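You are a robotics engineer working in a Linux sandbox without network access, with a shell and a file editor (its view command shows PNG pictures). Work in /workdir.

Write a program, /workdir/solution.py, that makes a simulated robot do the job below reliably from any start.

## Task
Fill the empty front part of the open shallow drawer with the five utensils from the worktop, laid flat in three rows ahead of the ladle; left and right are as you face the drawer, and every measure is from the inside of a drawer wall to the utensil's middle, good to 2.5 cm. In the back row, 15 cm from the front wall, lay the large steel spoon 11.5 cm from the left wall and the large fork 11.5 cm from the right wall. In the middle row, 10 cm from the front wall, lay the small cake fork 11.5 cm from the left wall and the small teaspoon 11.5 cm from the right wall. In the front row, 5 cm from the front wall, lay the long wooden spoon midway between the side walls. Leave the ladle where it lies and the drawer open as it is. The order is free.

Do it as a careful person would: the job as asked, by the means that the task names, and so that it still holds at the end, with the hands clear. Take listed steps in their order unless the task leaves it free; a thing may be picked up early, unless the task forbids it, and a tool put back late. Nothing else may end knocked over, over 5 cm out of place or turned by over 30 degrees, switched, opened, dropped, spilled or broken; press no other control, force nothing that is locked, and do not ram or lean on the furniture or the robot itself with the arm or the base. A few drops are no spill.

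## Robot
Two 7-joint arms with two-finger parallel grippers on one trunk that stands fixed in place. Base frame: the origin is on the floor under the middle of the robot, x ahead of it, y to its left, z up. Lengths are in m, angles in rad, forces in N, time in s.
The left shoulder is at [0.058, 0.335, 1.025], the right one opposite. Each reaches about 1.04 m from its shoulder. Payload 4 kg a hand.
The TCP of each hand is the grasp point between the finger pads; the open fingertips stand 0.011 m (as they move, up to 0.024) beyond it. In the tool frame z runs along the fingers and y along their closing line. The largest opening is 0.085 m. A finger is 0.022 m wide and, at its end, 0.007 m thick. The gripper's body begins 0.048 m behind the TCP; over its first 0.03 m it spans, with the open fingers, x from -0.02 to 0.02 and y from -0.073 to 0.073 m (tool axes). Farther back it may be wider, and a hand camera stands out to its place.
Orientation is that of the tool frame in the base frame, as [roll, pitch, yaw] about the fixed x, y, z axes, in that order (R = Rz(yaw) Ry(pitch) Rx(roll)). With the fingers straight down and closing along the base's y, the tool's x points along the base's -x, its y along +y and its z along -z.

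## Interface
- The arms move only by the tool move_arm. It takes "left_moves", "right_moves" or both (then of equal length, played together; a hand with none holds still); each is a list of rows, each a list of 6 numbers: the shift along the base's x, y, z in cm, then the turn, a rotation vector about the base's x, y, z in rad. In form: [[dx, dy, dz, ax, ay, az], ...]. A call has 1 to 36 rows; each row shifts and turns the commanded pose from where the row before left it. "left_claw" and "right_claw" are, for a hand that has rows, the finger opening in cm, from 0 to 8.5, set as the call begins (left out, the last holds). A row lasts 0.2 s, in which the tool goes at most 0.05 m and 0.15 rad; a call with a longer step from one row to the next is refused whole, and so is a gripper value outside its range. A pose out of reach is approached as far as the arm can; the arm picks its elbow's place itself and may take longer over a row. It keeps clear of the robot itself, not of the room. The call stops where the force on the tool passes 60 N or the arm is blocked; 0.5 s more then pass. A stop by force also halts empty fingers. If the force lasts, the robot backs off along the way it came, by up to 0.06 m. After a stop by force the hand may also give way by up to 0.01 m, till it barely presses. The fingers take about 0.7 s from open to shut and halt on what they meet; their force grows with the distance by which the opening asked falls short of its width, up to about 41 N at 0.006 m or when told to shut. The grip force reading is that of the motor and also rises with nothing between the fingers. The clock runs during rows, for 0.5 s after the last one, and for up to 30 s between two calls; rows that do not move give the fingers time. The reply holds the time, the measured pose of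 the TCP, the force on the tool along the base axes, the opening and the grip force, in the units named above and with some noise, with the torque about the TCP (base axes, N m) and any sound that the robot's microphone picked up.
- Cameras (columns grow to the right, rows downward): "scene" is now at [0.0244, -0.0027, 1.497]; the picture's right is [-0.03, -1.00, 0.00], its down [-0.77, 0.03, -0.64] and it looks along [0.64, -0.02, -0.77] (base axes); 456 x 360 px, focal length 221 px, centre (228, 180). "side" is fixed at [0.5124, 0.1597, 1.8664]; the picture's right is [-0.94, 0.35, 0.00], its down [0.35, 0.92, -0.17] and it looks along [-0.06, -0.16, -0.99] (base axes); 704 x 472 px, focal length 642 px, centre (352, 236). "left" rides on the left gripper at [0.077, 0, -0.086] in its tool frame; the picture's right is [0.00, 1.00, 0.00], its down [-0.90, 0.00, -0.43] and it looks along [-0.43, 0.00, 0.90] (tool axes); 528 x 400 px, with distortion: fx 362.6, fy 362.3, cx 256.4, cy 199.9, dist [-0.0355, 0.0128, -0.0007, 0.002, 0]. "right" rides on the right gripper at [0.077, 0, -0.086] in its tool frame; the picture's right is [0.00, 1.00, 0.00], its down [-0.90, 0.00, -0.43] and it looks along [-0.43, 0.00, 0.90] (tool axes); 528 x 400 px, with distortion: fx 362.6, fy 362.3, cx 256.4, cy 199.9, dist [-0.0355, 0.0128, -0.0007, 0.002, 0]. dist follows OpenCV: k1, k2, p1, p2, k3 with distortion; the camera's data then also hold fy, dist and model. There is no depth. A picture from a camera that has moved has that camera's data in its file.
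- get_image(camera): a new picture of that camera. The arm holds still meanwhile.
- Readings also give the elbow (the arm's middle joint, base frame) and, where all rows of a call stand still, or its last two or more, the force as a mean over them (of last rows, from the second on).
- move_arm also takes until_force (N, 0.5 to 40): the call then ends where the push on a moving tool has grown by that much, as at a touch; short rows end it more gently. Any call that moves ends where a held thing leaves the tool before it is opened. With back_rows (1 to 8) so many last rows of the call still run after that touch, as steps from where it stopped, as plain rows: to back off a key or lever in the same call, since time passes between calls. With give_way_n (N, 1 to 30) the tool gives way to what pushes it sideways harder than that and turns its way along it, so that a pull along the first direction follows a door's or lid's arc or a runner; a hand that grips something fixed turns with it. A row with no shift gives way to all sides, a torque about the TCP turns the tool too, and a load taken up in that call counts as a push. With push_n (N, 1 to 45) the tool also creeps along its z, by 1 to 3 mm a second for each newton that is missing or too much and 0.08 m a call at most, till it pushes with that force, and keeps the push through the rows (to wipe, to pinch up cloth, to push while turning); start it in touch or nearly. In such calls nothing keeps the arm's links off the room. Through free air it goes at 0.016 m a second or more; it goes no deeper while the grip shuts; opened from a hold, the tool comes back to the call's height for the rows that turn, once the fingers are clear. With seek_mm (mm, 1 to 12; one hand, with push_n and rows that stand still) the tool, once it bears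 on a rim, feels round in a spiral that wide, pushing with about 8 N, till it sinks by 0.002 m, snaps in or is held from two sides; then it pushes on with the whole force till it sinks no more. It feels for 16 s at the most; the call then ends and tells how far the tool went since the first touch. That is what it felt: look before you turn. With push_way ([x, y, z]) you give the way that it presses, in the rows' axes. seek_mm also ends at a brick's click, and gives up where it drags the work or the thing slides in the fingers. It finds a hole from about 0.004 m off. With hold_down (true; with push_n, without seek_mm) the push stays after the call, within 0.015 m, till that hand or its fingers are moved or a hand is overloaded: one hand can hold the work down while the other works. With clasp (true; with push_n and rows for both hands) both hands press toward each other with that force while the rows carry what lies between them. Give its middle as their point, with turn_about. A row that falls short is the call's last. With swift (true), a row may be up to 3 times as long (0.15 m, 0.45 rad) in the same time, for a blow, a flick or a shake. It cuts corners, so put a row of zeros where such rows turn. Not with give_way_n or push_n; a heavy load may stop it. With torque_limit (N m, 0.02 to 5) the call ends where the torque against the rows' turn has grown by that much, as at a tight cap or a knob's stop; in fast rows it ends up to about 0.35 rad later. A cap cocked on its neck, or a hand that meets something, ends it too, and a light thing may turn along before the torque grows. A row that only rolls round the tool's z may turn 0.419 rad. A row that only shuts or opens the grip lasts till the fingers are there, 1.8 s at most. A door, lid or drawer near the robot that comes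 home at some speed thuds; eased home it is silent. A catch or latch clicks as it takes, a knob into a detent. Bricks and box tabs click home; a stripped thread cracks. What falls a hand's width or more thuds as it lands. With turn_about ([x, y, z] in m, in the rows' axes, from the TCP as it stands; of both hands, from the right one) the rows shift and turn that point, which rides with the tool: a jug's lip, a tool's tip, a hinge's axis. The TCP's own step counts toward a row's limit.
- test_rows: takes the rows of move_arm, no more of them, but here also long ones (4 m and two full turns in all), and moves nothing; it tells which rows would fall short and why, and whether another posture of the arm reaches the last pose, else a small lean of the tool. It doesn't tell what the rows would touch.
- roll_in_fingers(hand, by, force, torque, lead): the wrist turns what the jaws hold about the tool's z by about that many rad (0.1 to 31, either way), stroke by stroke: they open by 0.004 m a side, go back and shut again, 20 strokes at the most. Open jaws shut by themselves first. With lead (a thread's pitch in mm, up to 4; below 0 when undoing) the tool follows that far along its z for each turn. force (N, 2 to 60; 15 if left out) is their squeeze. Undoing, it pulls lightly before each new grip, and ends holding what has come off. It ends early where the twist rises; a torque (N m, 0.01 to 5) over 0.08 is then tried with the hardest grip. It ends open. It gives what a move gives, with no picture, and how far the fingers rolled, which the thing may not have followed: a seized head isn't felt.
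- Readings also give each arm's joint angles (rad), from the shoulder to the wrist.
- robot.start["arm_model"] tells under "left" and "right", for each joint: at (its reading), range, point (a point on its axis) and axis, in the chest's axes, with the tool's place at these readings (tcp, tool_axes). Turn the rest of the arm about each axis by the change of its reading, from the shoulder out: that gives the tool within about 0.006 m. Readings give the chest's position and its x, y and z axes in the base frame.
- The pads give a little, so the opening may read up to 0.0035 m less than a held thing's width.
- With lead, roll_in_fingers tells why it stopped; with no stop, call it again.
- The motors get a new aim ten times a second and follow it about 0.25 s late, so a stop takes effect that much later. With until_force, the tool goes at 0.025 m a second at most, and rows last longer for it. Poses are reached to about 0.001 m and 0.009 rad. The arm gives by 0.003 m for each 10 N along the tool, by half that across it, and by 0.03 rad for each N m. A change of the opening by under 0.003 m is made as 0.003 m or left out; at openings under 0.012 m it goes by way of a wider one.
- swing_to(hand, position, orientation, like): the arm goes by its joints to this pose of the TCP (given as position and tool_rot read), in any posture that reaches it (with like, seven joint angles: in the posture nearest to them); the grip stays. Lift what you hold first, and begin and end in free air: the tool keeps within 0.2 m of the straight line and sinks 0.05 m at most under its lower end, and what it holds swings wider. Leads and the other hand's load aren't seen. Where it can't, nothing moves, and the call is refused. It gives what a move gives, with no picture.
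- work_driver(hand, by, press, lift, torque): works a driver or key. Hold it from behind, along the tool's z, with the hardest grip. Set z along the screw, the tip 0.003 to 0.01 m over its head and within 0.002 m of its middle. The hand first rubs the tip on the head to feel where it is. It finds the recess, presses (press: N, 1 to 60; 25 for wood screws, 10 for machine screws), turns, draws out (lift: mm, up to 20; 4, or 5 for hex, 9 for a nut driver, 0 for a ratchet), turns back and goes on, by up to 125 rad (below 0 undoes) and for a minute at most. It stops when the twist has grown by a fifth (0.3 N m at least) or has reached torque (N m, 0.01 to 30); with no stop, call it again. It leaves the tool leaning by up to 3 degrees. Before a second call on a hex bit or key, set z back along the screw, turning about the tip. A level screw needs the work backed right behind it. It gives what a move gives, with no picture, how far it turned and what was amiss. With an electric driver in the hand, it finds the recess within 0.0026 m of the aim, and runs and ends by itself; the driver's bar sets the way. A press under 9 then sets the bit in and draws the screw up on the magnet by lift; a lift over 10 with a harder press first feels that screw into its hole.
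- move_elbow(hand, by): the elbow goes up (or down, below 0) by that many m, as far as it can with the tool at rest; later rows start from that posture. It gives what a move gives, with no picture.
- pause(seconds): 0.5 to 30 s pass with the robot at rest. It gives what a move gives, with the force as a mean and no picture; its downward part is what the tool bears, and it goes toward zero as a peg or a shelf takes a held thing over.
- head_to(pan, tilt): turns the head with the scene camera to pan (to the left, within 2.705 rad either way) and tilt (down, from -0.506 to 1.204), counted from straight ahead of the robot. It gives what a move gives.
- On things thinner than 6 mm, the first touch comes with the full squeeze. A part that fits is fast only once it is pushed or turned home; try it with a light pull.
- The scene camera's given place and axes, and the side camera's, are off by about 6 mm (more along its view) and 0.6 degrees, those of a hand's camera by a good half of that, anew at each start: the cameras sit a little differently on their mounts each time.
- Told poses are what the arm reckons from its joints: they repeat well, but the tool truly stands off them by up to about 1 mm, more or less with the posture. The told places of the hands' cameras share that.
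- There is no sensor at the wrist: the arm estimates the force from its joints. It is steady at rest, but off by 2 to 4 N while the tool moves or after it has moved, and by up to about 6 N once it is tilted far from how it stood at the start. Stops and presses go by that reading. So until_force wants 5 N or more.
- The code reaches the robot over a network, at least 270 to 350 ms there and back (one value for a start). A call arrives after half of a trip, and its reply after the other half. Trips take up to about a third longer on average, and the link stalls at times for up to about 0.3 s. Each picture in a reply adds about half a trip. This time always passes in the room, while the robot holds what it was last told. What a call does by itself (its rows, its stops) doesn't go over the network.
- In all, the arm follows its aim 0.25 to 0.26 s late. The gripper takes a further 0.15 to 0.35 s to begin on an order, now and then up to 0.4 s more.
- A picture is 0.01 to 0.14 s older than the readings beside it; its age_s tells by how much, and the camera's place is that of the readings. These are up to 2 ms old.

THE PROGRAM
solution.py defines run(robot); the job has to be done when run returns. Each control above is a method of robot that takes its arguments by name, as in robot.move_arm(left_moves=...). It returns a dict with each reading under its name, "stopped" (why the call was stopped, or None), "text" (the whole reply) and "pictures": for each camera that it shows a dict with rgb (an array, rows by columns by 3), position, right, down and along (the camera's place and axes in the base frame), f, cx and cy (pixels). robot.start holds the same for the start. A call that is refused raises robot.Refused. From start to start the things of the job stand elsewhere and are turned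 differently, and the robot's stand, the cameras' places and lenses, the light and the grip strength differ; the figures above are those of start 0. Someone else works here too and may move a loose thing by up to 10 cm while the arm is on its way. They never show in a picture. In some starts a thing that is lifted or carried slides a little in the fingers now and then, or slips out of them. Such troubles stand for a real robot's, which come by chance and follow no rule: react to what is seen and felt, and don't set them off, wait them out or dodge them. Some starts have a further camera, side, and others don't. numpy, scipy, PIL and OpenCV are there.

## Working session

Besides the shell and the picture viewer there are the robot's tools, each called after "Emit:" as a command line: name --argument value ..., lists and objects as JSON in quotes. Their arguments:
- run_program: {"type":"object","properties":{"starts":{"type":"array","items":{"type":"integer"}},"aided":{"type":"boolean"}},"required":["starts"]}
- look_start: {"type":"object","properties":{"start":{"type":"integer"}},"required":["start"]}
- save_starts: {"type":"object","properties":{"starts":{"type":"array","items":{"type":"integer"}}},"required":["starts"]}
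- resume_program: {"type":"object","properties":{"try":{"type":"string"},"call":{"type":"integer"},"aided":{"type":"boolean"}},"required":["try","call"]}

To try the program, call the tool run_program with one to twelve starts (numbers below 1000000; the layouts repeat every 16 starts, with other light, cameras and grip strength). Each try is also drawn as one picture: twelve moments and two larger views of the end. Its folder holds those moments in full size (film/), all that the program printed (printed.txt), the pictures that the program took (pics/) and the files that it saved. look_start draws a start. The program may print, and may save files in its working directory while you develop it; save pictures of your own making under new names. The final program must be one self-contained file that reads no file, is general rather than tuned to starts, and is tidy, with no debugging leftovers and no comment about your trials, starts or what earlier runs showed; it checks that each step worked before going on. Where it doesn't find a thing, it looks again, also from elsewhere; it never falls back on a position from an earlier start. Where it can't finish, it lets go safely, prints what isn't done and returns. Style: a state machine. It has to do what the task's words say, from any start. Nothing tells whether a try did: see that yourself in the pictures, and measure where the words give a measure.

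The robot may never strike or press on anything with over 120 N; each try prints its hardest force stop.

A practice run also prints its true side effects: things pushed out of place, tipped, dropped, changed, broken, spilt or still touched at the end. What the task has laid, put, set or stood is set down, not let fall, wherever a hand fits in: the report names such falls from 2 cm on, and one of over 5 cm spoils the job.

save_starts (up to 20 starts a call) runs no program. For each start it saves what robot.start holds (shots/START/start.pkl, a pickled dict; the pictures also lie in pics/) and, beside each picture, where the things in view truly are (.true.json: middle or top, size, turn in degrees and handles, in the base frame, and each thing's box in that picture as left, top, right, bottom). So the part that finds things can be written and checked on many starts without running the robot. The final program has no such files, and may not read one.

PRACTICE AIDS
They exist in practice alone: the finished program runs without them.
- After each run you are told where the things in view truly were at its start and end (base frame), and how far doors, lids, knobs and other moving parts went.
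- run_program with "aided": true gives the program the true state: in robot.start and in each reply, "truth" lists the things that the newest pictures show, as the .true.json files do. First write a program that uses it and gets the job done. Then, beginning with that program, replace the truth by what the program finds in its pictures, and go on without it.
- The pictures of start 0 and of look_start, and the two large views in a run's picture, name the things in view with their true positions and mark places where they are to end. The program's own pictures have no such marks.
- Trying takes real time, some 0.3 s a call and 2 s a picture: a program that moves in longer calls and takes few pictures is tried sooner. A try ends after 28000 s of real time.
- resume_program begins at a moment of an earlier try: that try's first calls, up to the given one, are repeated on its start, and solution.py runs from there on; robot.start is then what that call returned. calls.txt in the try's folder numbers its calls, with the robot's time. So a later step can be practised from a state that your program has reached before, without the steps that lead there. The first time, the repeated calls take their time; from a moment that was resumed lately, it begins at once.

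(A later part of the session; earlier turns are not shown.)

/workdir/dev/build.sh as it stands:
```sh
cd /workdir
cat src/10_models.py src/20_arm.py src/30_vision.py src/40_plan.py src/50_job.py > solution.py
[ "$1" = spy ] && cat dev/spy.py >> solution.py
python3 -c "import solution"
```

```bash
cd /workdir; cat src/40_plan.py src/50_job.py
```

```text
# ---------------------------------------------------------------- planning


@dataclass(frozen=True, eq=False)
class Plan:
    """How one arm takes a utensil and lays it down again."""
    arm: Arm
    distance: float  # of the grip from the utensil's middle, toward its head
    width: float
    opening: float
    flipped: bool  # the camera is on the handle's side
    pick: np.ndarray
    cost: float
    goal: np.ndarray = None
    place: np.ndarray = None


def shortfall(have, want):
    """A cost that grows quickly as a clearance falls under what is wanted."""
    return (np.maximum(want - have, 0) / 0.004) ** 2


def tightness(kitchen, pose, opening, heights=(0, 0.025, 0.05, 0.075, 0.1)):
    """The cost of the hand's nearness to things on its way down to a pose in the drawer."""
    points = hand_points(opening) @ tool_axes(pose).T
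    furniture, ladle = kitchen.clearances([points + drawn_back(pose, h)[:3] for h in heights])
    return shortfall(furniture, 0.015) + min(shortfall(ladle, 0.01), AWKWARD)


def finger_clearance(point, yaw, opening, neighbours):
    """Distance between the open fingers' footprint and the other utensils."""
    local = np.abs((neighbours - point) @ turn_about_z(yaw))[:, :2]
    return (local - [0.012, opening / 2 + 0.010]).max(axis=1).min(initial=1.0)


def outlines_beside(kitchen, point, sightings):
    """Points on the outlines of the utensils that lie on the same surface as the point."""
    return np.vstack([np.empty((0, 3))] + [
        sighting.outline() for sighting in sightings
        if kitchen.in_drawer(sighting.middle) == kitchen.in_drawer(point)])


def ways_to_pick(kitchen, arms, sighting, neighbours, failed_grips):
    """Every arm, grip and lean by which the utensil can be taken, as plans without a goal."""
    for rank, (distance, width) in enumerate(sighting.utensil.grips):
        point = sighting.point(distance)
        crowding, opening = min(
            (shortfall(finger_clearance(point, sighting.yaw, width + gap, neighbours), 0.005)
             + 0.2 * shortfall(gap, 0.018), width + gap) for gap in (0.009, 0.012, 0.015, 0.018))
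        grip_cost = 0.5 * rank + crowding + 1.5 * failed_grips.count(distance)
        if not kitchen.in_drawer(point):
            grip_cost += shortfall(kitchen.to_local(point)[0], kitchen.edge + 0.005)
        for arm, flipped in product(arms, (False, True)):
            yaw = arm.near_inward(sighting.yaw + flipped * np.pi)
            if abs(yaw - arm.inward) > np.radians(100):
                continue
            for roll, tilt in product(np.radians(range(-24, 25, 4)), np.radians(range(-24, 25, 8))):
                pick = touching_pose(point, (yaw, roll, tilt), opening)
                overreach = arm.overreach(drawn_back(pick, TRAVEL_HEIGHT))
                # A lean lifts part of the fingertips off the surface, the more so on a wide grip.
                cost = (grip_cost + shortfall(-overreach, 0.0) + 2 * overreach
                        + abs(tilt) + (3 * tilt) ** 2
                        + 2 * abs(roll) + (roll * (width + 0.007) / 0.004) ** 2)
                yield Plan(arm, distance, width, opening, flipped, pick, cost)


def way_to_place(kitchen, plan, goal, rolls):
    """The cost and pose of laying a utensil down, rolled no more than the furniture demands."""
    yaw = plan.arm.inward + kitchen.yaw
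    point = goal + heading(yaw) * (-plan.distance if plan.flipped else plan.distance)
    options = []
    for roll in rolls:
        place = touching_pose(point, (yaw, roll, plan.pick[5]), plan.width)
        cost = shortfall(-plan.arm.overreach(place), 0.0) + 2 * abs(roll)
        if kitchen.in_drawer(goal):
            cost += tightness(kitchen, place, plan.width + RELEASE_GAP)
        options.append((cost, place))
    return min(options, key=lambda option: option[0])


def exit_pose(kitchen, goal, place):
    """The pose in the drawer's middle from which a utensil is lifted out, to be laid on the worktop."""
    return place + np.r_[kitchen.to_base([0.12, 0, kitchen.floor]) - goal, 0, 0, 0]


def best_plan(kitchen, picks, sighting, goal):
    best, placings = None, {}
    for plan in picks:
        if best is not None and plan.cost > min(best.cost, AWKWARD):
            break
        rolls = np.radians(range(-24, 25, 4)) if sighting.utensil.steel else [plan.pick[4]]
        key = plan.arm.name, plan.distance, plan.flipped, plan.pick[5], rolls[0]
        if key not in placings:
            placings[key] = way_to_place(kitchen, plan, goal, rolls)
        cost, place = placings[key]
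        if kitchen.in_drawer(sighting.middle):
            last = place if kitchen.in_drawer(goal) else exit_pose(kitchen, goal, place)
            halfway = lifted((plan.pick + last) / 2, TRAVEL_HEIGHT)
            cost += 0.6 * max(tightness(kitchen, plan.pick, plan.opening),
                              tightness(kitchen, halfway, plan.width, [0]))
        if best is None or plan.cost + cost < best.cost:
            best = replace(plan, cost=plan.cost + cost, goal=goal, place=place)
    return best


def free_spot(kitchen, sighting, others):
    """A place at the worktop's front where a utensil can lie along the edge, clear of others."""
    def cost(spot):
        outline = Sighting(sighting.utensil, spot, kitchen.yaw - np.pi / 2).outline()
        gap = cdist(outline, outlines_beside(kitchen, spot, others)).min(initial=1.0)
        return shortfall(gap, 0.03) + np.linalg.norm(spot - sighting.middle)

    return min((kitchen.to_base([kitchen.edge + 0.055, v, kitchen.top])
                for v in (-0.3, -0.2, -0.12, 0.12, 0.2, 0.3)), key=cost)


def make_plan(kitchen, arms, sighting, others, failed_grips, goal_is_free):
    """The best way to lay a utensil at its goal or, for the time being, at the worktop's front.

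    It goes there if its goal is taken. The wooden spoon also goes there if it cannot be
    gripped with the lean that the drawer's front wall demands of the hand that lays it.
    """
    neighbours = outlines_beside(kitchen, sighting.middle, others)
    picks = sorted(ways_to_pick(kitchen, arms, sighting, neighbours, failed_grips),
                   key=lambda plan: plan.cost)
    plan = best_plan(kitchen, picks, sighting, kitchen.goal(sighting.utensil))
    if goal_is_free and (plan.cost <= AWKWARD or sighting.utensil.steel):
        return plan
    return best_plan(kitchen, picks, sighting, free_spot(kitchen, sighting, others))


def brink_pose(kitchen, arm, over):
    """The last pose above the worktop, as nearly behind the pose over the goal as reach allows."""
    _, v, z = kitchen.to_local(over[:3])
    for shift in np.arange(0, 0.15, 0.01):
        pose = np.r_[kitchen.to_base([kitchen.edge + 0.04, v + shift * arm.side, z]), over[3:]]
        if arm.overreach(pose) < 0:
            break
    return pose


def roomier_shift(kitchen, sighting, neighbours):
    """A short shift after which there is room for the hand at the utensil's grip."""
    in_drawer = kitchen.in_drawer(sighting.middle)
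    distance, width = sighting.utensil.grips[0]
    best_u = np.clip(sighting.utensil.row, 0.09, 0.125) if in_drawer else kitchen.edge + 0.08

    def cost(shift):
        point, outline = sighting.point(distance) + shift, sighting.outline() + shift
        u, v, _ = kitchen.to_local(point)
        total = 200 * max(abs(u - best_u) - 0.015, 0) + 10 * np.linalg.norm(shift)
        total += min(shortfall(finger_clearance(point, sighting.yaw, width + 0.015, neighbours), 0.005), 4)
        total += min(shortfall(cdist(outline, neighbours).min(initial=1.0), 0.008), 2)
        if in_drawer:
            local = kitchen.to_local(outline)
            total += (100 * max(abs(v) - 0.15, 0) + 3 * shortfall(local[:, 0].min(), 0.008)
                      + 3 * shortfall(HALF_WIDTH - np.abs(local[:, 1]).max(), 0.008))
        return total

    steps = np.arange(-0.06, 0.061, 0.015)
    return min((np.array([x, y, 0.0]) for x, y in product(steps, steps) if np.hypot(x, y) > 0.02),
               key=cost)


def plan_slide(kitchen, arms, sighting, others):
    """The arm and the two poses by which shut fingertips slide a utensil to a roomier place."""
    neighbours = outlines_beside(kitchen, sighting.middle, others)
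    shift = np.r_[roomier_shift(kitchen, sighting, neighbours), 0, 0, 0]
    leans = [(0, 0)] + [pair for lean in (-0.45, -0.3, -0.15, 0.15, 0.3, 0.45)
                        for pair in ((lean, 0), (0, lean))]
    options = []
    for share in (0.0, -0.15, -0.3, -0.42, 0.33):
        point = sighting.point(share * sighting.utensil.length)
        point_cost = 3 * abs(share) + shortfall(cdist([point], neighbours).min(initial=1.0), 0.016)
        if not kitchen.in_drawer(point):
            point_cost += shortfall(kitchen.to_local(point)[0], kitchen.edge + 0.01)
        for arm, turn, (roll, tilt) in product(arms, np.radians([-90, -45, 0, 45, 90]), leans):
            pose = pressing_pose(point + 0.006 * UP, (arm.inward + turn, roll, tilt))
            overreach = arm.overreach(drawn_back(pose, TRAVEL_HEIGHT))
            cost = (point_cost + shortfall(-overreach, 0.0) + 2 * overreach
                    + 4 * abs(roll + tilt) + 0.2 * abs(turn))
            options.append((cost, arm, pose))

    best = (np.inf, None, None)
    for cost, arm, pose in sorted(options, key=lambda option: option[0]):
        if cost > best[0]:
            break
        if kitchen.in_drawer(sighting.middle):
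            cost += max(tightness(kitchen, end, 0.0) for end in (pose, pose + shift))
        if cost < best[0]:
            best = cost, arm, pose
    cost, arm, pose = best
    return (arm, pose, pose + shift) if cost < 3 * AWKWARD else None


# ---------------------------------------------------------------- the job


class State(Enum):
    FIND_DRAWER = auto()
    SURVEY = auto()
    CHOOSE = auto()
    APPROACH = auto()
    SLIDE = auto()
    GRIP = auto()
    CARRY = auto()
    SET_DOWN = auto()
    CHECK = auto()
    SEARCH = auto()
    RECOVER = auto()
    INSPECT = auto()
    FINISH = auto()


class Job:
    """Each state is the method of its name, and returns the state that comes next."""

    def __init__(self, robot):
        self.robot = robot
        self.troubles = (Blocked, Dropped, robot.Refused)
        self.arms = [Arm(robot, "left"), Arm(robot, "right")]
        self.arm = None  # the one at work; the other is parked
        self.kitchen = None
        self.seen = {}
        self.fallen = set()  # these are to be set down by hand again, wherever they have landed
        self.tries = dict.fromkeys(UTENSILS, 0)
        self.failed_grips = {utensil: [] for utensil in UTENSILS}
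        self.utensil = self.plan = None
        self.inspected = False

    def run(self):
        state, in_a_row = State.FIND_DRAWER, 0
        for _ in range(MAX_STEPS):
            if state is State.FINISH or in_a_row >= MAX_TROUBLES:
                break
            try:
                state, in_a_row = getattr(self, state.name.lower())(), 0
            except self.troubles as trouble:
                print(f"{state.name}: {trouble}")
                state, in_a_row = State.RECOVER if self.kitchen else State.FIND_DRAWER, in_a_row + 1
                if isinstance(trouble, Dropped):
                    self.fallen.add(self.utensil)
        self.finish()

    # ------------------------------------------------------------ helpers

    def use(self, arm):
        if self.arm not in (None, arm):
            self.rise()
            self.arm.park()
        self.arm = arm

    def nearer_arm(self, point):
        """The arm on the point's side, or the one at work if the point is near the middle."""
        return self.arms[0] if point[1] > -0.06 * self.arm.side else self.arms[1]

    def rise(self):
        """Draws the hand back until it is well over the worktop."""
        height = self.kitchen.top + 0.08 - self.arm.pose[2] if self.kitchen else 0
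        if height > 0.002:
            self.arm.move(drawn_back(self.arm.pose, height), exact=False)

    def view_of(self, point, distance, yaw=None):
        self.rise()
        self.arm.move(self.arm.viewing_pose(point, distance, yaw), opening=FULL_OPENING, exact=False)
        return self.arm.look()

    def drawer_view(self, kitchen, spread):
        """A view of the working arm's half of the drawer, with its front and side walls."""
        middle = kitchen.to_base([0.11, spread * self.arm.side, kitchen.floor])
        return self.view_of(middle, WIDE_VIEW_DISTANCE)

    def note(self, view):
        """Notes the utensils that a view shows, and returns them; a doubtful sighting
        does not overrule a better one from elsewhere."""
        noted = []
        for new in find_utensils(view, self.kitchen):
            old = self.seen.get(new.utensil, new)
            if new.shift_from(old) < 0.03 or new.score > min(old.score, SURE_SCORE):
                self.seen[new.utensil] = new
                noted.append(new.utensil)
        return noted

    def look_at(self, point, yaw=None):
        return self.note(self.view_of(point, VIEW_DISTANCE, yaw))

    def sweep(self, places, wanted):
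        """Looks at one place after the other until the wanted utensils have been seen for sure."""
        for place in places:
            if all(utensil in self.seen and self.seen[utensil].score > SURE_SCORE for utensil in wanted):
                break
            self.use(self.nearer_arm(place))
            self.look_at(place)

    def measure_drawer(self, arms):
        views = []
        for arm in arms:
            self.use(arm)
            views.append(self.drawer_view(self.kitchen, 0.06))
        self.kitchen = refit_drawer(views, self.kitchen)
        for view in views:
            self.note(view)

    def others(self, utensil):
        return [other for other in self.seen.values() if other.utensil is not utensil]

    def is_laid(self, utensil, margin=None):
        """Whether the utensil has been set down at its goal; less is asked after many tries."""
        margin = margin or (WELL_PLACED if self.tries[utensil] < MAX_TRIES // 2 else TOLERANCE)
        return (utensil in self.seen and utensil not in self.fallen
                and self.kitchen.misplacement(self.seen[utensil]) <= margin)

    def is_open(self, utensil):
        return not self.is_laid(utensil) and self.tries[utensil] < MAX_TRIES

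    def goal_is_free(self, utensil):
        return not any(self.is_open(other.utensil) and self.kitchen.in_the_way(other, utensil)
                       for other in self.others(utensil))

    def replan(self):
        utensil = self.utensil
        self.plan = make_plan(self.kitchen, self.arms, self.seen[utensil], self.others(utensil),
                              self.failed_grips[utensil], self.goal_is_free(utensil))
        self.use(self.plan.arm)

    def descend_over(self, pose, opening):
        """Brings the hand from above the worktop's level to just over a pose."""
        over = drawn_back(pose, self.kitchen.top + 0.08 - pose[2])
        self.arm.move(over, drawn_back(pose, HOVER_HEIGHT), opening=opening)

    def lower_and_release(self, place):
        """Sets the held utensil down by touch, and lifts the fingers off it."""
        arm = self.arm
        if not arm.press_on(place):
            raise Blocked("nothing was felt under the utensil")
        arm.nudge(PRESS_DEPTH + 0.001)
        arm.holding = False
        self.fallen.discard(self.utensil)
        arm.set_opening(arm.opening + RELEASE_GAP)
        arm.move(lifted(arm.pose, 0.008), drawn_back(arm.pose, HOVER_HEIGHT), exact=False)

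    # ------------------------------------------------------------ states

    def find_drawer(self):
        """Finds the drawer from the head, then measures it with both hands; else looks anew."""
        for arm in self.arms:
            arm.park()
        self.arm = None
        for pan, tilt, spread in ((0.0, 0.95, 0.12), (0.25, 1.1, 0.17), (-0.25, 0.8, 0.07)):
            self.robot.head_to(pan=pan, tilt=tilt)
            guess = locate_kitchen(View(self.robot.get_image(camera="scene")["pictures"]["scene"]))
            views = []
            for arm in self.arms:
                self.use(arm)
                worktop = guess.to_base([guess.edge + 0.12, (spread + 0.04) * arm.side, guess.top])
                pair = [self.drawer_view(guess, spread), self.view_of(worktop, VIEW_DISTANCE)]
                calibrate_camera(arm, pair)
                views += pair
            self.kitchen = fit_kitchen(views, guess)
            if self.kitchen:
                for view in views:
                    self.note(view)
                return State.SURVEY
            self.arm.park()
        return State.FINISH

    def survey(self):
        self.sweep([self.kitchen.to_base([self.kitchen.edge + 0.14, v, self.kitchen.top])
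                    for v in (-0.06, 0.06, 0.28, -0.28)], UTENSILS)
        return State.CHOOSE

    def choose(self):
        """Tidies the drawer before bringing more: first what has fallen, as it lies on top."""
        def order(utensil):
            if utensil not in self.seen:
                return (2 if self.tries[utensil] > MAX_TRIES // 4 else -1,)
            if self.kitchen.in_drawer(self.seen[utensil].middle):
                return 0, utensil not in self.fallen, not self.goal_is_free(utensil)
            return (1,)

        open_jobs = list(filter(self.is_open, UTENSILS))
        if not open_jobs:
            return State.FINISH if self.inspected else State.INSPECT
        self.utensil, self.inspected = min(open_jobs, key=order), False
        self.tries[self.utensil] += 1
        return State.APPROACH if self.utensil in self.seen else State.SEARCH

    def approach(self):
        """Looks at the utensil from above, then again from just over the grip, as it may be moved."""
        self.replan()
        if self.utensil not in self.look_at(self.seen[self.utensil].middle, self.plan.pick[3]):
            return State.SEARCH
        if self.is_laid(self.utensil):
            return State.CHOOSE
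        self.replan()
        sighting, plan = self.seen[self.utensil], self.plan
        if plan.cost > AWKWARD:
            return State.SLIDE
        self.descend_over(plan.pick, plan.opening)
        nearby = follow_utensil(self.arm.look(), self.kitchen, sighting)
        if nearby is None:
            print(f"The {self.utensil.name} is not where it was seen.")
            self.failed_grips[self.utensil].append(plan.distance)
            return State.CHOOSE if sighting.score > SURE_SCORE else State.SEARCH
        self.seen[self.utensil] = nearby
        point = nearby.point(plan.distance)
        angles = plan.pick[3:] + [wrap(nearby.yaw - sighting.yaw), 0, 0]
        self.plan = replace(plan, pick=touching_pose(point, angles, plan.opening))
        return State.GRIP

    def slide(self):
        """Slides a utensil that cannot be gripped where it lies, under a light fingertip."""
        sighting = self.seen[self.utensil]
        way = plan_slide(self.kitchen, self.arms, sighting, self.others(self.utensil))
        if way is None:
            print(f"The {self.utensil.name} lies out of the hands' reach.")
            self.tries[self.utensil] = MAX_TRIES
            return State.CHOOSE
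        arm, start, end = way
        self.use(arm)
        self.descend_over(start, 0.0)
        if arm.press_on(start):
            arm.nudge(0.001)
            arm.send(arm.rows_through(np.linspace(start, end, 13)))
            arm.move(lifted(arm.pose, 0.012), exact=False)
            moved = sighting.middle + (end - start)[:3]
            self.seen[self.utensil] = replace(sighting, middle=moved, score=0.0)
        self.failed_grips[self.utensil].clear()
        return State.CHOOSE

    def grip(self):
        """Shuts the fingers on the surface; the opening tells whether they hold the utensil."""
        arm, plan = self.arm, self.plan
        arm.move(drawn_back(plan.pick, 0.016))
        if arm.press_on(plan.pick):
            if abs(plan.pick[4]) > 0.01:
                # The fingers close in the rolled plane, so the lower one has to follow the surface.
                arm.nudge((plan.width - plan.opening) / 2 * abs(np.sin(plan.pick[4])))
            arm.set_opening(0.0)
            if abs(arm.opening - plan.width + 0.001) < 0.004:
                arm.holding = True
                return State.CARRY
            arm.nudge(PRESS_DEPTH + 0.002)
            arm.set_opening(plan.opening)
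        print(f"The grip on the {self.utensil.name} failed.")
        self.failed_grips[self.utensil].append(plan.distance)
        return State.CHOOSE

    def carry(self):
        """Carries the utensil low, and leaves the worktop only where the drawer is below."""
        arm, plan, kitchen = self.arm, self.plan, self.kitchen
        descent = self.seen[self.utensil].middle[2] - plan.goal[2]
        arm.move(lifted(plan.pick, 0.012), drawn_back(plan.pick, TRAVEL_HEIGHT), exact=False)
        over = drawn_back(plan.place, TRAVEL_HEIGHT + max(descent, 0))
        if descent > TRAVEL_HEIGHT:
            brink = brink_pose(kitchen, arm, over)
            arm.move(brink, exact=False)
            over[:3] += heading(kitchen.yaw + np.pi / 2) * (
                kitchen.to_local(brink[:3])[1] - kitchen.to_local(over[:3])[1])
        elif descent < -TRAVEL_HEIGHT:
            inside = lifted(exit_pose(kitchen, plan.goal, plan.place), TRAVEL_HEIGHT)
            arm.move(inside, lifted(inside, -descent))
        arm.move(over, drawn_back(plan.place, HOVER_HEIGHT))
        return State.SET_DOWN

    def set_down(self):
        self.lower_and_release(self.plan.place)
        self.failed_grips[self.utensil].clear()
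        return State.CHECK

    def check(self):
        del self.seen[self.utensil]
        self.look_at(self.plan.goal)
        return State.CHOOSE if self.utensil in self.seen else State.SEARCH

    def search(self):
        """Looks for a lost utensil in the drawer and on the worktop, nearest to its last place first."""
        kitchen = self.kitchen
        last = self.seen.pop(self.utensil).middle if self.utensil in self.seen else self.arm.pose[:3]
        shift = 0.03 * (self.tries[self.utensil] % 3 - 1)
        places = [kitchen.to_base([0.11, v + shift, kitchen.floor]) for v in (-0.12, 0.0, 0.12)]
        places += [kitchen.to_base([kitchen.edge + u, v + shift, kitchen.top])
                   for u in (0.1, 0.2) for v in (-0.33, -0.2, -0.07, 0.07, 0.2, 0.33)]
        self.sweep(sorted(places, key=lambda place: np.linalg.norm((place - last)[:2])), [self.utensil])
        if self.utensil not in self.seen:
            self.tries[self.utensil] += MAX_TRIES // 4
        return State.CHOOSE

    def recover(self):
        """After a slip or a stop: puts back what is still held, and looks what has moved."""
        spot = self.arm.pose[:3]
        self.rise()
        if self.arm.holding:
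            self.descend_over(self.plan.pick, None)
            self.lower_and_release(self.plan.pick)
            spot = self.plan.pick[:3]
        if self.utensil in self.seen:
            self.seen[self.utensil] = replace(self.seen[self.utensil], middle=spot, score=0.0)
        self.measure_drawer([self.arm])
        found = self.utensil in self.seen and self.seen[self.utensil].score > SURE_SCORE
        return State.CHOOSE if found or self.utensil is None else State.SEARCH

    def inspect(self):
        """Measures the drawer and everything in it anew."""
        self.seen = {utensil: sighting for utensil, sighting in self.seen.items()
                     if not self.kitchen.in_drawer(sighting.middle)}
        self.measure_drawer(sorted(self.arms, key=lambda arm: arm is not self.arm))
        self.inspected = True
        return State.CHOOSE

    def finish(self):
        """Sets down what is still held, takes the hand away and tells how things stand."""
        if self.arm and self.arm.holding:
            with suppress(*self.troubles):
                self.lower_and_release(lifted(self.arm.pose, self.kitchen.floor + 0.02 - self.arm.pose[2]))
        if self.arm:
            with suppress(*self.troubles):
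                self.rise()
                self.arm.park()
        missing = [utensil.name for utensil in UTENSILS if not self.is_laid(utensil, TOLERANCE)]
        print("Not laid in place: " + ", ".join(missing) if missing else "All five utensils are laid.")


def run(robot):
    Job(robot).run()
```

```bash
cd /workdir; sh dev/build.sh spy; ls runs | tail -5
```

```text
013_start23
013_start24
013_start28
013_start29
013_start30
```

Emit:
run_program --starts '[21,16,11,0]' --aided true

```text
start 21: the program crashed; ended at 36 s after 6 calls; force stops 0; side effects: none; picture: runs/014_start21/film.png
truly, at the start (base frame, m): spoon middle [0.553, 0.18, 0.905], turned -90.0 degrees; pan unit drawer top [0.493, -0.049, 0.764], turned -90.0 degrees; fork middle [0.624, 0.115, 0.905], turned -90.0 degrees; cake fork middle [0.55, -0.17, 0.905], turned -90.0 degrees; teaspoon middle [0.627, -0.22, 0.905], turned -90.0 degrees; wooden spoon middle [0.682, -0.031, 0.908], turned -90.0 degrees; dishwasher power button middle [0.494, -0.353, 0.818], slid to -0.0 (shut 0.0, open 0.004); utensil drawer middle [0.45, -0.049, 0.784], slid to 0.26 (shut 0.0, open 0.384); dishwasher dial middle [0.485, -0.452, 0.818], turned to 0.0 degrees (shut 0.0, open 120.0); cooker oven dial middle [0.122, 0.532, 0.842], turned to -0.0 degrees (shut 0.0, open 260.0); coffee maker middle [0.34, 0.912, 1.069], turned -90.0 degrees
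truly, at the end (base frame, m): spoon middle [0.553, 0.18, 0.905], turned -90.0 degrees; pan unit drawer top [0.493, -0.049, 0.764], turned -90.0 degrees; fork middle [0.624, 0.115, 0.905], turned -90.0 degrees; cake fork middle [0.55, -0.17, 0.905], turned -90.0 degrees; teaspoon middle [0.627, -0.22, 0.905], turned -90.0 degrees; wooden spoon middle [0.682, -0.031, 0.908], turned -90.0 degrees; cooker oven dial middle [0.122, 0.532, 0.842], turned to -0.0 degrees (shut 0.0, open 260.0); dishwasher dial middle [0.485, -0.452, 0.818], turned to 0.0 degrees (shut 0.0, open 120.0); cooker front right knob middle [0.007, 0.532, 0.842], turned to 180.0 degrees (shut 180.0, open 0.0)
truly, parts that move: dishwasher power button slides from 0 (shut) to 4 (open) mm: -0 at the start, -0 to -0 on the way, -0 at the end; utensil drawer slides from 0 (shut) to 384 (open) mm: 260 at the start, 260 to 260 on the way, 260 at the end; dishwasher dial turns from 0 (shut) to 120 (open) degrees: 0 at the start, 0 to 0 on the way, 0 at the end; cooker oven dial turns from 0 (shut) to 260 (open) degrees: -0 at the start, -0 to -0 on the way, -0 at the end; cooker front right knob turns from 180 (shut) to 0 (open) degrees: 180 at the start, 180 to 180 on the way, 180 at the end
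Traceback (most recent call last):
  File "solution.py", line 1282, in run
    try: JOB.run()
         ~~~~~~~^^
  File "solution.py", line 944, in run
    state, in_a_row = getattr(self, state.name.lower())(), 0
                      ~~~~~~~~~~~~~~~~~~~~~~~~~~~~~~~~~^^
  File "solution.py", line 1270, in g
    try: return f(self)
                ~^^^^^^
  File "solution.py", line 1058, in find_drawer
    guess = locate_kitchen(View(self.robot.get_image(camera="scene")["pictures"]["scene"]))
                                ~~~~~~~~~~~~~~~~~~~~^^^^^^^^^^^^^^^^
  File "solution.py", line 1251, in get_image
    rep=s.r.get_image(camera=camera); s.note(rep); s.t=rep['time']
                                                       ~~~^^^^^^^^
KeyError: 'time'

start 16: the program crashed; ended at 11 s after 4 calls; force stops 0; side effects: none; picture: runs/014_start16/film.png
truly, at the start (base frame, m): spoon middle [0.549, 0.116, 0.905], turned -90.0 degrees; pan unit drawer top [0.493, 0.001, 0.764], turned -90.0 degrees; fork middle [0.643, 0.142, 0.905], turned -90.0 degrees; cake fork middle [0.559, -0.132, 0.905], turned -90.0 degrees; teaspoon middle [0.63, -0.121, 0.905], turned -90.0 degrees; wooden spoon middle [0.71, 0.0, 0.908], turned -90.0 degrees; utensil drawer middle [0.45, 0.001, 0.784], slid to 0.26 (shut 0.0, open 0.384); dishwasher power button middle [0.494, -0.303, 0.818], slid to -0.0 (shut 0.0, open 0.004); dishwasher dial middle [0.485, -0.402, 0.818], turned to 0.0 degrees (shut 0.0, open 120.0)
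truly, at the end (base frame, m): spoon middle [0.549, 0.116, 0.905], turned -90.0 degrees; pan unit drawer top [0.493, 0.001, 0.764], turned -90.0 degrees; fork middle [0.643, 0.142, 0.905], turned -90.0 degrees; cake fork middle [0.559, -0.132, 0.905], turned -90.0 degrees; teaspoon middle [0.63, -0.121, 0.905], turned -90.0 degrees; wooden spoon middle [0.71, 0.0, 0.908], turned -90.0 degrees; cooker oven dial middle [0.122, 0.582, 0.842], turned to -0.0 degrees (shut 0.0, open 260.0); dishwasher dial middle [0.485, -0.402, 0.818], turned to 0.0 degrees (shut 0.0, open 120.0)
truly, parts that move: utensil drawer slides from 0 (shut) to 384 (open) mm: 260 at the start, 260 to 260 on the way, 260 at the end; dishwasher power button slides from 0 (shut) to 4 (open) mm: -0 at the start, -0 to -0 on the way, -0 at the end; dishwasher dial turns from 0 (shut) to 120 (open) degrees: 0 at the start, 0 to 0 on the way, 0 at the end; cooker front right knob turns from 180 (shut) to 0 (open) degrees: 180 at the start, 180 to 180 on the way, 180 at the end; cooker oven dial turns from 0 (shut) to 260 (open) degrees: -0 at the start, -0 to -0 on the way, -0 at the end
Traceback (most recent call last):
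  File "solution.py", line 1282, in run
    try: JOB.run()
         ~~~~~~~^^
  File "solution.py", line 944, in run
    state, in_a_row = getattr(self, state.name.lower())(), 0
                      ~~~~~~~~~~~~~~~~~~~~~~~~~~~~~~~~~^^
  File "solution.py", line 1270, in g
    try: return f(self)
                ~^^^^^^
  File "solution.py", line 1058, in find_drawer
    guess = locate_kitchen(View(self.robot.get_image(camera="scene")["pictures"]["scene"]))
                                ~~~~~~~~~~~~~~~~~~~~^^^^^^^^^^^^^^^^
  File "solution.py", line 1251, in get_image
    rep=s.r.get_image(camera=camera); s.note(rep); s.t=rep['time']
                                                       ~~~^^^^^^^^
KeyError: 'time'

start 11: the program crashed; ended at 11 s after 4 calls; force stops 0; side effects: none; picture: runs/014_start11/film.png
truly, at the start (base frame, m): spoon middle [0.533, 0.105, 0.905], turned -90.0 degrees; pan unit drawer top [0.493, 0.001, 0.764], turned -90.0 degrees; fork middle [0.634, 0.12, 0.905], turned -90.0 degrees; cake fork middle [0.55, -0.12, 0.905], turned -90.0 degrees; teaspoon middle [0.63, -0.121, 0.905], turned -90.0 degrees; wooden spoon middle [0.684, -0.072, 0.908], turned -90.0 degrees; dishwasher power button middle [0.494, -0.303, 0.818], slid to -0.0 (shut 0.0, open 0.004); dishwasher dial middle [0.485, -0.402, 0.818], turned to 0.0 degrees (shut 0.0, open 120.0); ladle middle [0.493, 0.037, 0.801], turned -90.0 degrees; utensil drawer middle [0.45, 0.001, 0.784], slid to 0.26 (shut 0.0, open 0.384)
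truly, at the end (base frame, m): spoon middle [0.533, 0.105, 0.905], turned -90.0 degrees; pan unit drawer top [0.493, 0.001, 0.764], turned -90.0 degrees; fork middle [0.634, 0.12, 0.905], turned -90.0 degrees; cake fork middle [0.55, -0.12, 0.905], turned -90.0 degrees; teaspoon middle [0.63, -0.121, 0.905], turned -90.0 degrees; wooden spoon middle [0.684, -0.072, 0.908], turned -90.0 degrees; cooker oven dial middle [0.122, 0.582, 0.842], turned to -0.0 degrees (shut 0.0, open 260.0); dishwasher dial middle [0.485, -0.402, 0.818], turned to 0.0 degrees (shut 0.0, open 120.0); cooker front right knob middle [0.007, 0.582, 0.842], turned to 180.0 degrees (shut 180.0, open 0.0)
truly, parts that move: dishwasher power button slides from 0 (shut) to 4 (open) mm: -0 at the start, -0 to -0 on the way, -0 at the end; dishwasher dial turns from 0 (shut) to 120 (open) degrees: 0 at the start, 0 to 0 on the way, 0 at the end; utensil drawer slides from 0 (shut) to 384 (open) mm: 260 at the start, 260 to 260 on the way, 260 at the end; cooker oven dial turns from 0 (shut) to 260 (open) degrees: -0 at the start, -0 to -0 on the way, -0 at the end; cooker front right knob turns from 180 (shut) to 0 (open) degrees: 180 at the start, 180 to 180 on the way, 180 at the end
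Traceback (most recent call last):
  File "solution.py", line 1282, in run
    try: JOB.run()
         ~~~~~~~^^
  File "solution.py", line 944, in run
    state, in_a_row = getattr(self, state.name.lower())(), 0
                      ~~~~~~~~~~~~~~~~~~~~~~~~~~~~~~~~~^^
  File "solution.py", line 1270, in g
    try: return f(self)
                ~^^^^^^
  File "solution.py", line 1058, in find_drawer
    guess = locate_kitchen(View(self.robot.get_image(camera="scene")["pictures"]["scene"]))
                                ~~~~~~~~~~~~~~~~~~~~^^^^^^^^^^^^^^^^
  File "solution.py", line 1251, in get_image
    rep=s.r.get_image(camera=camera); s.note(rep); s.t=rep['time']
                                                       ~~~^^^^^^^^
KeyError: 'time'

start 0: the program crashed; ended at 11 s after 4 calls; force stops 0; side effects: none; picture: runs/014_start0/film.png
truly, at the start (base frame, m): spoon middle [0.549, 0.116, 0.905], turned -90.0 degrees; pan unit drawer top [0.493, 0.001, 0.764], turned -90.0 degrees; fork middle [0.643, 0.142, 0.905], turned -90.0 degrees; cake fork middle [0.559, -0.132, 0.905], turned -90.0 degrees; teaspoon middle [0.63, -0.121, 0.905], turned -90.0 degrees; wooden spoon middle [0.71, 0.0, 0.908], turned -90.0 degrees; dishwasher power button middle [0.494, -0.303, 0.818], slid to -0.0 (shut 0.0, open 0.004); utensil drawer middle [0.45, 0.001, 0.784], slid to 0.26 (shut 0.0, open 0.384)
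truly, at the end (base frame, m): spoon middle [0.549, 0.116, 0.905], turned -90.0 degrees; pan unit drawer top [0.493, 0.001, 0.764], turned -90.0 degrees; fork middle [0.643, 0.142, 0.905], turned -90.0 degrees; cake fork middle [0.559, -0.132, 0.905], turned -90.0 degrees; teaspoon middle [0.63, -0.121, 0.905], turned -90.0 degrees; wooden spoon middle [0.71, 0.0, 0.908], turned -90.0 degrees; cooker oven dial middle [0.122, 0.582, 0.842], turned to -0.0 degrees (shut 0.0, open 260.0); dishwasher dial middle [0.485, -0.402, 0.818], turned to 0.0 degrees (shut 0.0, open 120.0)
truly, parts that move: dishwasher power button slides from 0 (shut) to 4 (open) mm: -0 at the start, -0 to -0 on the way, -0 at the end; utensil drawer slides from 0 (shut) to 384 (open) mm: 260 at the start, 260 to 260 on the way, 260 at the end; dishwasher dial turns from 0 (shut) to 120 (open) degrees: 0 at the start, 0 to 0 on the way, 0 at the end; cooker oven dial turns from 0 (shut) to 260 (open) degrees: -0 at the start, -0 to -0 on the way, -0 at the end
Traceback (most recent call last):
  File "solution.py", line 1282, in run
    try: JOB.run()
         ~~~~~~~^^
  File "solution.py", line 944, in run
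    state, in_a_row = getattr(self, state.name.lower())(), 0
                      ~~~~~~~~~~~~~~~~~~~~~~~~~~~~~~~~~^^
  File "solution.py", line 1270, in g
    try: return f(self)
                ~^^^^^^
  File "solution.py", line 1058, in find_drawer
    guess = locate_kitchen(View(self.robot.get_image(camera="scene")["pictures"]["scene"]))
                                ~~~~~~~~~~~~~~~~~~~~^^^^^^^^^^^^^^^^
  File "solution.py", line 1251, in get_image
    rep=s.r.get_image(camera=camera); s.note(rep); s.t=rep['time']
                                                       ~~~^^^^^^^^
KeyError: 'time'
```

```bash
cd /workdir; sed -i "s/s.note(rep); s.t=rep\['time'\]/s.note(rep)/" dev/spy.py; sh dev/build.sh spy; grep -n "def get_image" -A3 dev/spy.py
```

```text
18:    def get_image(s,camera):
19-        rep=s.r.get_image(camera=camera); s.note(rep)
20-        p=dict(rep['pictures'][camera]); p['png']=cv2.imencode('.png',p.pop('rgb'))[1]
21-        LOG.append((s.tag,camera,p,dict(s.last,truth=rep.get('truth'),known=dict(s.truth),kitchen=vars(JOB.kitchen) if JOB.kitchen else None)))
```

Emit:
run_program --starts '[21,16]' --aided true

```text
start 21: the program ran to its end; ended at 370 s after 161 calls; force stops 0; side effects: none; picture: runs/015_start21/film.png
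truly, at the start (base frame, m): spoon middle [0.553, 0.18, 0.905], turned -90.0 degrees; pan unit drawer top [0.493, -0.049, 0.764], turned -90.0 degrees; fork middle [0.624, 0.115, 0.905], turned -90.0 degrees; cake fork middle [0.55, -0.17, 0.905], turned -90.0 degrees; teaspoon middle [0.627, -0.22, 0.905], turned -90.0 degrees; wooden spoon middle [0.682, -0.031, 0.908], turned -90.0 degrees; dishwasher power button middle [0.494, -0.353, 0.818], slid to -0.0 (shut 0.0, open 0.004); utensil drawer middle [0.45, -0.049, 0.784], slid to 0.26 (shut 0.0, open 0.384); dishwasher dial middle [0.485, -0.452, 0.818], turned to 0.0 degrees (shut 0.0, open 120.0); cooker oven dial middle [0.122, 0.532, 0.842], turned to -0.0 degrees (shut 0.0, open 260.0); coffee maker middle [0.34, 0.912, 1.069], turned -90.0 degrees
truly, at the end (base frame, m): spoon middle [0.407, 0.063, 0.769], turned -90.0 degrees; pan unit drawer top [0.495, -0.049, 0.764], turned -90.0 degrees; fork middle [0.408, -0.161, 0.769], turned -90.0 degrees; cake fork middle [0.357, 0.065, 0.769], turned -90.0 degrees; teaspoon middle [0.357, -0.162, 0.769], turned -90.0 degrees; wooden spoon middle [0.306, -0.049, 0.772], turned -90.0 degrees; cooker oven dial middle [0.122, 0.532, 0.842], turned to -0.0 degrees (shut 0.0, open 260.0); dishwasher dial middle [0.485, -0.452, 0.818], turned to 0.0 degrees (shut 0.0, open 120.0); cooker front right knob middle [0.007, 0.532, 0.842], turned to 180.0 degrees (shut 180.0, open 0.0)
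truly, parts that move: dishwasher power button slides from 0 (shut) to 4 (open) mm: -0 at the start, -0 to -0 on the way, -0 at the end; utensil drawer slides from 0 (shut) to 384 (open) mm: 260 at the start, 258 to 260 on the way, 258 at the end; dishwasher dial turns from 0 (shut) to 120 (open) degrees: 0 at the start, 0 to 0 on the way, 0 at the end; cooker oven dial turns from 0 (shut) to 260 (open) degrees: -0 at the start, -0 to -0 on the way, -0 at the end; cooker front right knob turns from 180 (shut) to 0 (open) degrees: 180 at the start, 180 to 180 on the way, 180 at the end; foil drawer slides from 0 (shut) to 384 (open) mm: 0 at the start, 0 to 0 on the way, 0 at the end; pan cupboard door turns from 0 (shut) to 100 (open) degrees: 0 at the start, 0 to 0 on the way, 0 at the end
SET_DOWN: the utensil slipped out of the fingers
RECOVER: stopped in row 2 (right hand): the held thing left the tool; the commanded pose is now the measured one
All five utensils are laid.

start 16: the program ran to its end; ended at 476 s after 229 calls; force stops 0; side effects: cake fork was dropped, not set down; cake fork was let fall 16 cm into its place; picture: runs/015_start16/film.png
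truly, at the start (base frame, m): spoon middle [0.549, 0.116, 0.905], turned -90.0 degrees; pan unit drawer top [0.493, 0.001, 0.764], turned -90.0 degrees; fork middle [0.643, 0.142, 0.905], turned -90.0 degrees; cake fork middle [0.559, -0.132, 0.905], turned -90.0 degrees; teaspoon middle [0.63, -0.121, 0.905], turned -90.0 degrees; wooden spoon middle [0.71, 0.0, 0.908], turned -90.0 degrees; utensil drawer middle [0.45, 0.001, 0.784], slid to 0.26 (shut 0.0, open 0.384); dishwasher power button middle [0.494, -0.303, 0.818], slid to -0.0 (shut 0.0, open 0.004); dishwasher dial middle [0.485, -0.402, 0.818], turned to 0.0 degrees (shut 0.0, open 120.0)
truly, at the end (base frame, m): spoon middle [0.404, 0.113, 0.769], turned -90.0 degrees; pan unit drawer top [0.491, 0.001, 0.764], turned -90.0 degrees; fork middle [0.405, -0.112, 0.769], turned -90.0 degrees; cake fork middle [0.356, 0.112, 0.769], turned -90.0 degrees; teaspoon middle [0.358, -0.112, 0.769], turned -92.0 degrees; wooden spoon middle [0.308, 0.003, 0.772], turned -90.0 degrees; cooker oven dial middle [0.122, 0.582, 0.842], turned to -0.0 degrees (shut 0.0, open 260.0); dishwasher dial middle [0.485, -0.402, 0.818], turned to 0.0 degrees (shut 0.0, open 120.0); cooker front right knob middle [0.007, 0.582, 0.842], turned to 180.0 degrees (shut 180.0, open 0.0)
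truly, parts that move: utensil drawer slides from 0 (shut) to 384 (open) mm: 260 at the start, 260 to 262 on the way, 262 at the end; dishwasher power button slides from 0 (shut) to 4 (open) mm: -0 at the start, -0 to -0 on the way, -0 at the end; dishwasher dial turns from 0 (shut) to 120 (open) degrees: 0 at the start, 0 to 0 on the way, 0 at the end; cooker front right knob turns from 180 (shut) to 0 (open) degrees: 180 at the start, 180 to 180 on the way, 180 at the end; cooker oven dial turns from 0 (shut) to 260 (open) degrees: -0 at the start, -0 to -0 on the way, -0 at the end; foil drawer slides from 0 (shut) to 384 (open) mm: 0 at the start, 0 to 0 on the way, 0 at the end; kettle lid turns from 0 (shut) to 82 (open) degrees: -0 at the start, -0 to -0 on the way, -0 at the end
CARRY: the utensil slipped out of the fingers
CARRY: the utensil slipped out of the fingers
All five utensils are laid.
```

```bash
cd /workdir; cat runs/015_start16/notes.txt | cut -c1-230
```

```text
      pic 4: 
      pic 4: spoo(293,114,-90) 0.61 e2; fork(387,141,-90) 0.57 e1
      pic 4: cake(303,-131,-91) 0.59 e2
      pic 4: cake(302,-132,-90) 0.68 e0; teas(374,-120,-89) 0.56 e1
  33.0 find_drawer: [0.2564, -0.0003, 0.0011, 0.7631, 0.8991, 0.2238]
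      pic 5: teas(375,-120,-89) 0.66 e2; cake(303,-131,-90) 0.62 e1
      pic 6: fork(387,140,-90) 0.59 e2; spoo(293,115,-90) 0.58 e2
      pic 7: 
      pic 8: 
  70.3 survey:
      pic 9: 
      pic 10: 
      pic 11: cake(303,-132,-90) 0.70 e1; teas(374,-120,-89) 0.45 e2
      pic 12: cake(303,-132,-90) 0.74 e0; teas(374,-122,-90) 0.41 e1
      pic 13: cake(303,-131,-90) 0.68 e1; teas(374,-120,-89) 0.62 e2
      pic 14: teas(374,-121,-90) 0.64 e1
      pic 15: 
      pic 16: fork(387,140,-90) 0.62 e2; spoo(293,115,-90) 0.57 e1
      pic 17: fork(387,140,-90) 0.62 e2
      pic 18: 
      pic 19: 
      pic 20: fork(387,141,-90) 0.62 e1
      pic 21: fork(387,140,-90) 0.61 e2
      pic 22: 
      pic 23: 
 134.2 search:wooden spoon
      pic 24: fork(387,140,-90) 0.64 e1; spoo(293,115,-90) 0.53 e1
      near 25: spoo(293,117,-90) 0.53 e1
 143.9 approach:spoon
 151.3 grip:spoon left s=0.063 open=0.056 w=0.0374 pick=[-90.   0.   0.] place=[-90.   8.   0.] cost=0.1 dz=4
 158.1 carry:spoon w=0.0374
 165.9 set_down:spoon
      pic 26: spoo(150,110,-90) 0.90 e3
 170.2 check:spoon
      pic 27: fork(387,140,-90) 0.63 e2
      near 28: fork(387,142,-90) 0.63 e0
 179.0 approach:fork
 186.2 grip:fork left s=0.06 open=0.042 w=0.0242 pick=[-90.   0.   0.] place=[-90.   8.   0.] cost=0.2 dz=3
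 195.5 carry:fork w=0.0242
 203.3 set_down:fork
      pic 29: fork(151,-113,-90) 0.62 e1
 207.5 check:fork
      pic 30: fork(151,-112,-90) 0.80 e1; cake(303,-132,-90) 0.62 e1; teas(374,-120,-89) 0.59 e2
      near 31: cake(302,-131,-90) 0.62 e1
 222.3 approach:cake fork
 229.1 grip:cake fork right s=0.047 open=0.036 w=0.0183 pick=[90.  0.  0.] place=[90.  0.  0.] cost=-0.3 dz=2
   stop 236.9 stopped in row 11 (right hand): the held thing left the tool; the commanded pose is now th
 236.9 carry:cake fork w=0.0000
      pic 32: fork(150,-112,-90) 0.62 e1
 240.2 recover:cake fork [0.2571, -0.0003, 0.0011, 0.7631, 0.8991, 0.2234]
      pic 33: spoo(150,111,-90) 0.89 e3; cake(72,120,-112) 0.54 e2
 248.9 search:cake fork
      pic 34: spoo(149,110,-90) 0.88 e4; cake(71,118,-112) 0.63 e3
      near 35: cake(72,121,-112) 0.63 e1
 256.8 approach:cake fork
 264.2 grip:cake fork left s=0.0 open=0.028 w=0.0097 pick=[-112.   -4.    8.] place=[-90.   0.   8.] cost=1.4 dz=1
   stop 265.4 stopped in row 3 (left hand): the held thing left the tool; the commanded pose is now the 
 265.4 carry:cake fork w=0.0000
      pic 36: spoo(150,110,-90) 0.88 e3; cake(74,119,-112) 0.48 e3
 270.1 recover:cake fork [0.2557, -0.0003, 0.0011, 0.7631, 0.8991, 0.2248]
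      pic 37: spoo(149,110,-90) 0.89 e3; cake(73,119,-113) 0.59 e3
      near 38: cake(73,121,-112) 0.59 e1
 278.5 approach:cake fork
 285.9 grip:cake fork left s=0.0 open=0.028 w=0.0101 pick=[-112.   -4.    0.] place=[-90.   0.   0.] cost=1.2 dz=1
 289.6 carry:cake fork w=0.0082
 297.0 set_down:cake fork
      pic 39: spoo(149,111,-90) 0.89 e3; cake(100,111,-89) 0.56 e2
 300.9 check:cake fork
      pic 40: teas(375,-120,-90) 0.63 e1; fork(150,-112,-90) 0.52 e1
      near 41: teas(374,-122,-89) 0.63 e1
 314.5 approach:teaspoon
 321.4 grip:teaspoon right s=0.044 open=0.044 w=0.0257 pick=[91.  0.  0.] place=[90.  0.  0.] cost=-0.1 dz=3
 329.5 carry:teaspoon w=0.0257
 337.1 set_down:teaspoon
      pic 42: teas(102,-112,-91) 0.76 e1; fork(149,-112,-90) 0.71 e0
 340.8 check:teaspoon
      pic 43: teas(102,-111,-91) 0.78 e1; fork(149,-112,-90) 0.72 e0
      pic 44: teas(102,-112,-91) 0.76 e1; fork(150,-111,-90) 0.53 e1; wood(128,-5,94) 0.34 e447
      pic 45: fork(150,-111,-90) 0.83 e1; teas(103,-113,-91) 0.61 e1
      pic 46: spoo(149,111,-90) 0.90 e3; cake(101,111,-90) 0.54 e2
      pic 47: fork(150,-112,-90) 0.80 e1; teas(102,-113,-91) 0.68 e1
      pic 48: spoo(149,112,-90) 0.85 e2; cake(101,111,-89) 0.54 e2
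      pic 49: 
      pic 50: 
      pic 51: 
      pic 52: wood(456,-1,-90) 0.86 e2
 391.5 search:wooden spoon
      pic 53: wood(455,-1,-90) 0.86 e2
      near 54: wood(455,-2,-90) 0.86 e2
 399.4 approach:wooden spoon
 407.3 grip:wooden spoon right s=0.03 open=0.031 w=0.0109 pick=[90. -8.  0.] place=[90. -8.  0.] cost=1.1 dz=0 STAGE
 412.1 carry:wooden spoon w=0.0109
 419.8 set_down:wooden spoon
      pic 55: wood(280,-120,-90) 0.84 e1; fork(149,-112,-90) 0.65 e0; teas(102,-112,-92) 0.61 e1
 422.9 check:wooden spoon
      pic 56: wood(280,-120,-90) 0.85 e1; fork(150,-112,-90) 0.81 e1; teas(102,-112,-91) 0.58 e1
      near 57: wood(279,-123,-90) 0.85 e4
 431.1 approach:wooden spoon
 438.6 grip:wooden spoon right s=0.03 open=0.031 w=0.0117 pick=[90. 16.  0.] place=[90. 16.  0.] cost=2.9 dz=-2
 446.4 carry:wooden spoon w=0.0117
 454.1 set_down:wooden spoon
      pic 58: teas(103,-112,-92) 0.73 e1; wood(53,2,-90) 0.61 e2 t13; fork(150,-112,-90) 0.54 e1
 458.4 check:wooden spoon
      pic 60: teas(103,-112,-91) 0.78 e2; wood(54,3,-90) 0.74 e2 t13; fork(151,-111,-89) 0.50 e2
      pic 60: spoo(150,110,-90) 0.88 e3; wood(54,1,-90) 0.65 e3 t13; cake(101,110,-89) 0.58 e3
 469.6 inspect:wooden spoon [0.2551, -0.0003, 0.0011, 0.7631, 0.8991, 0.2254]
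 476.3 finish:wooden spoon
```

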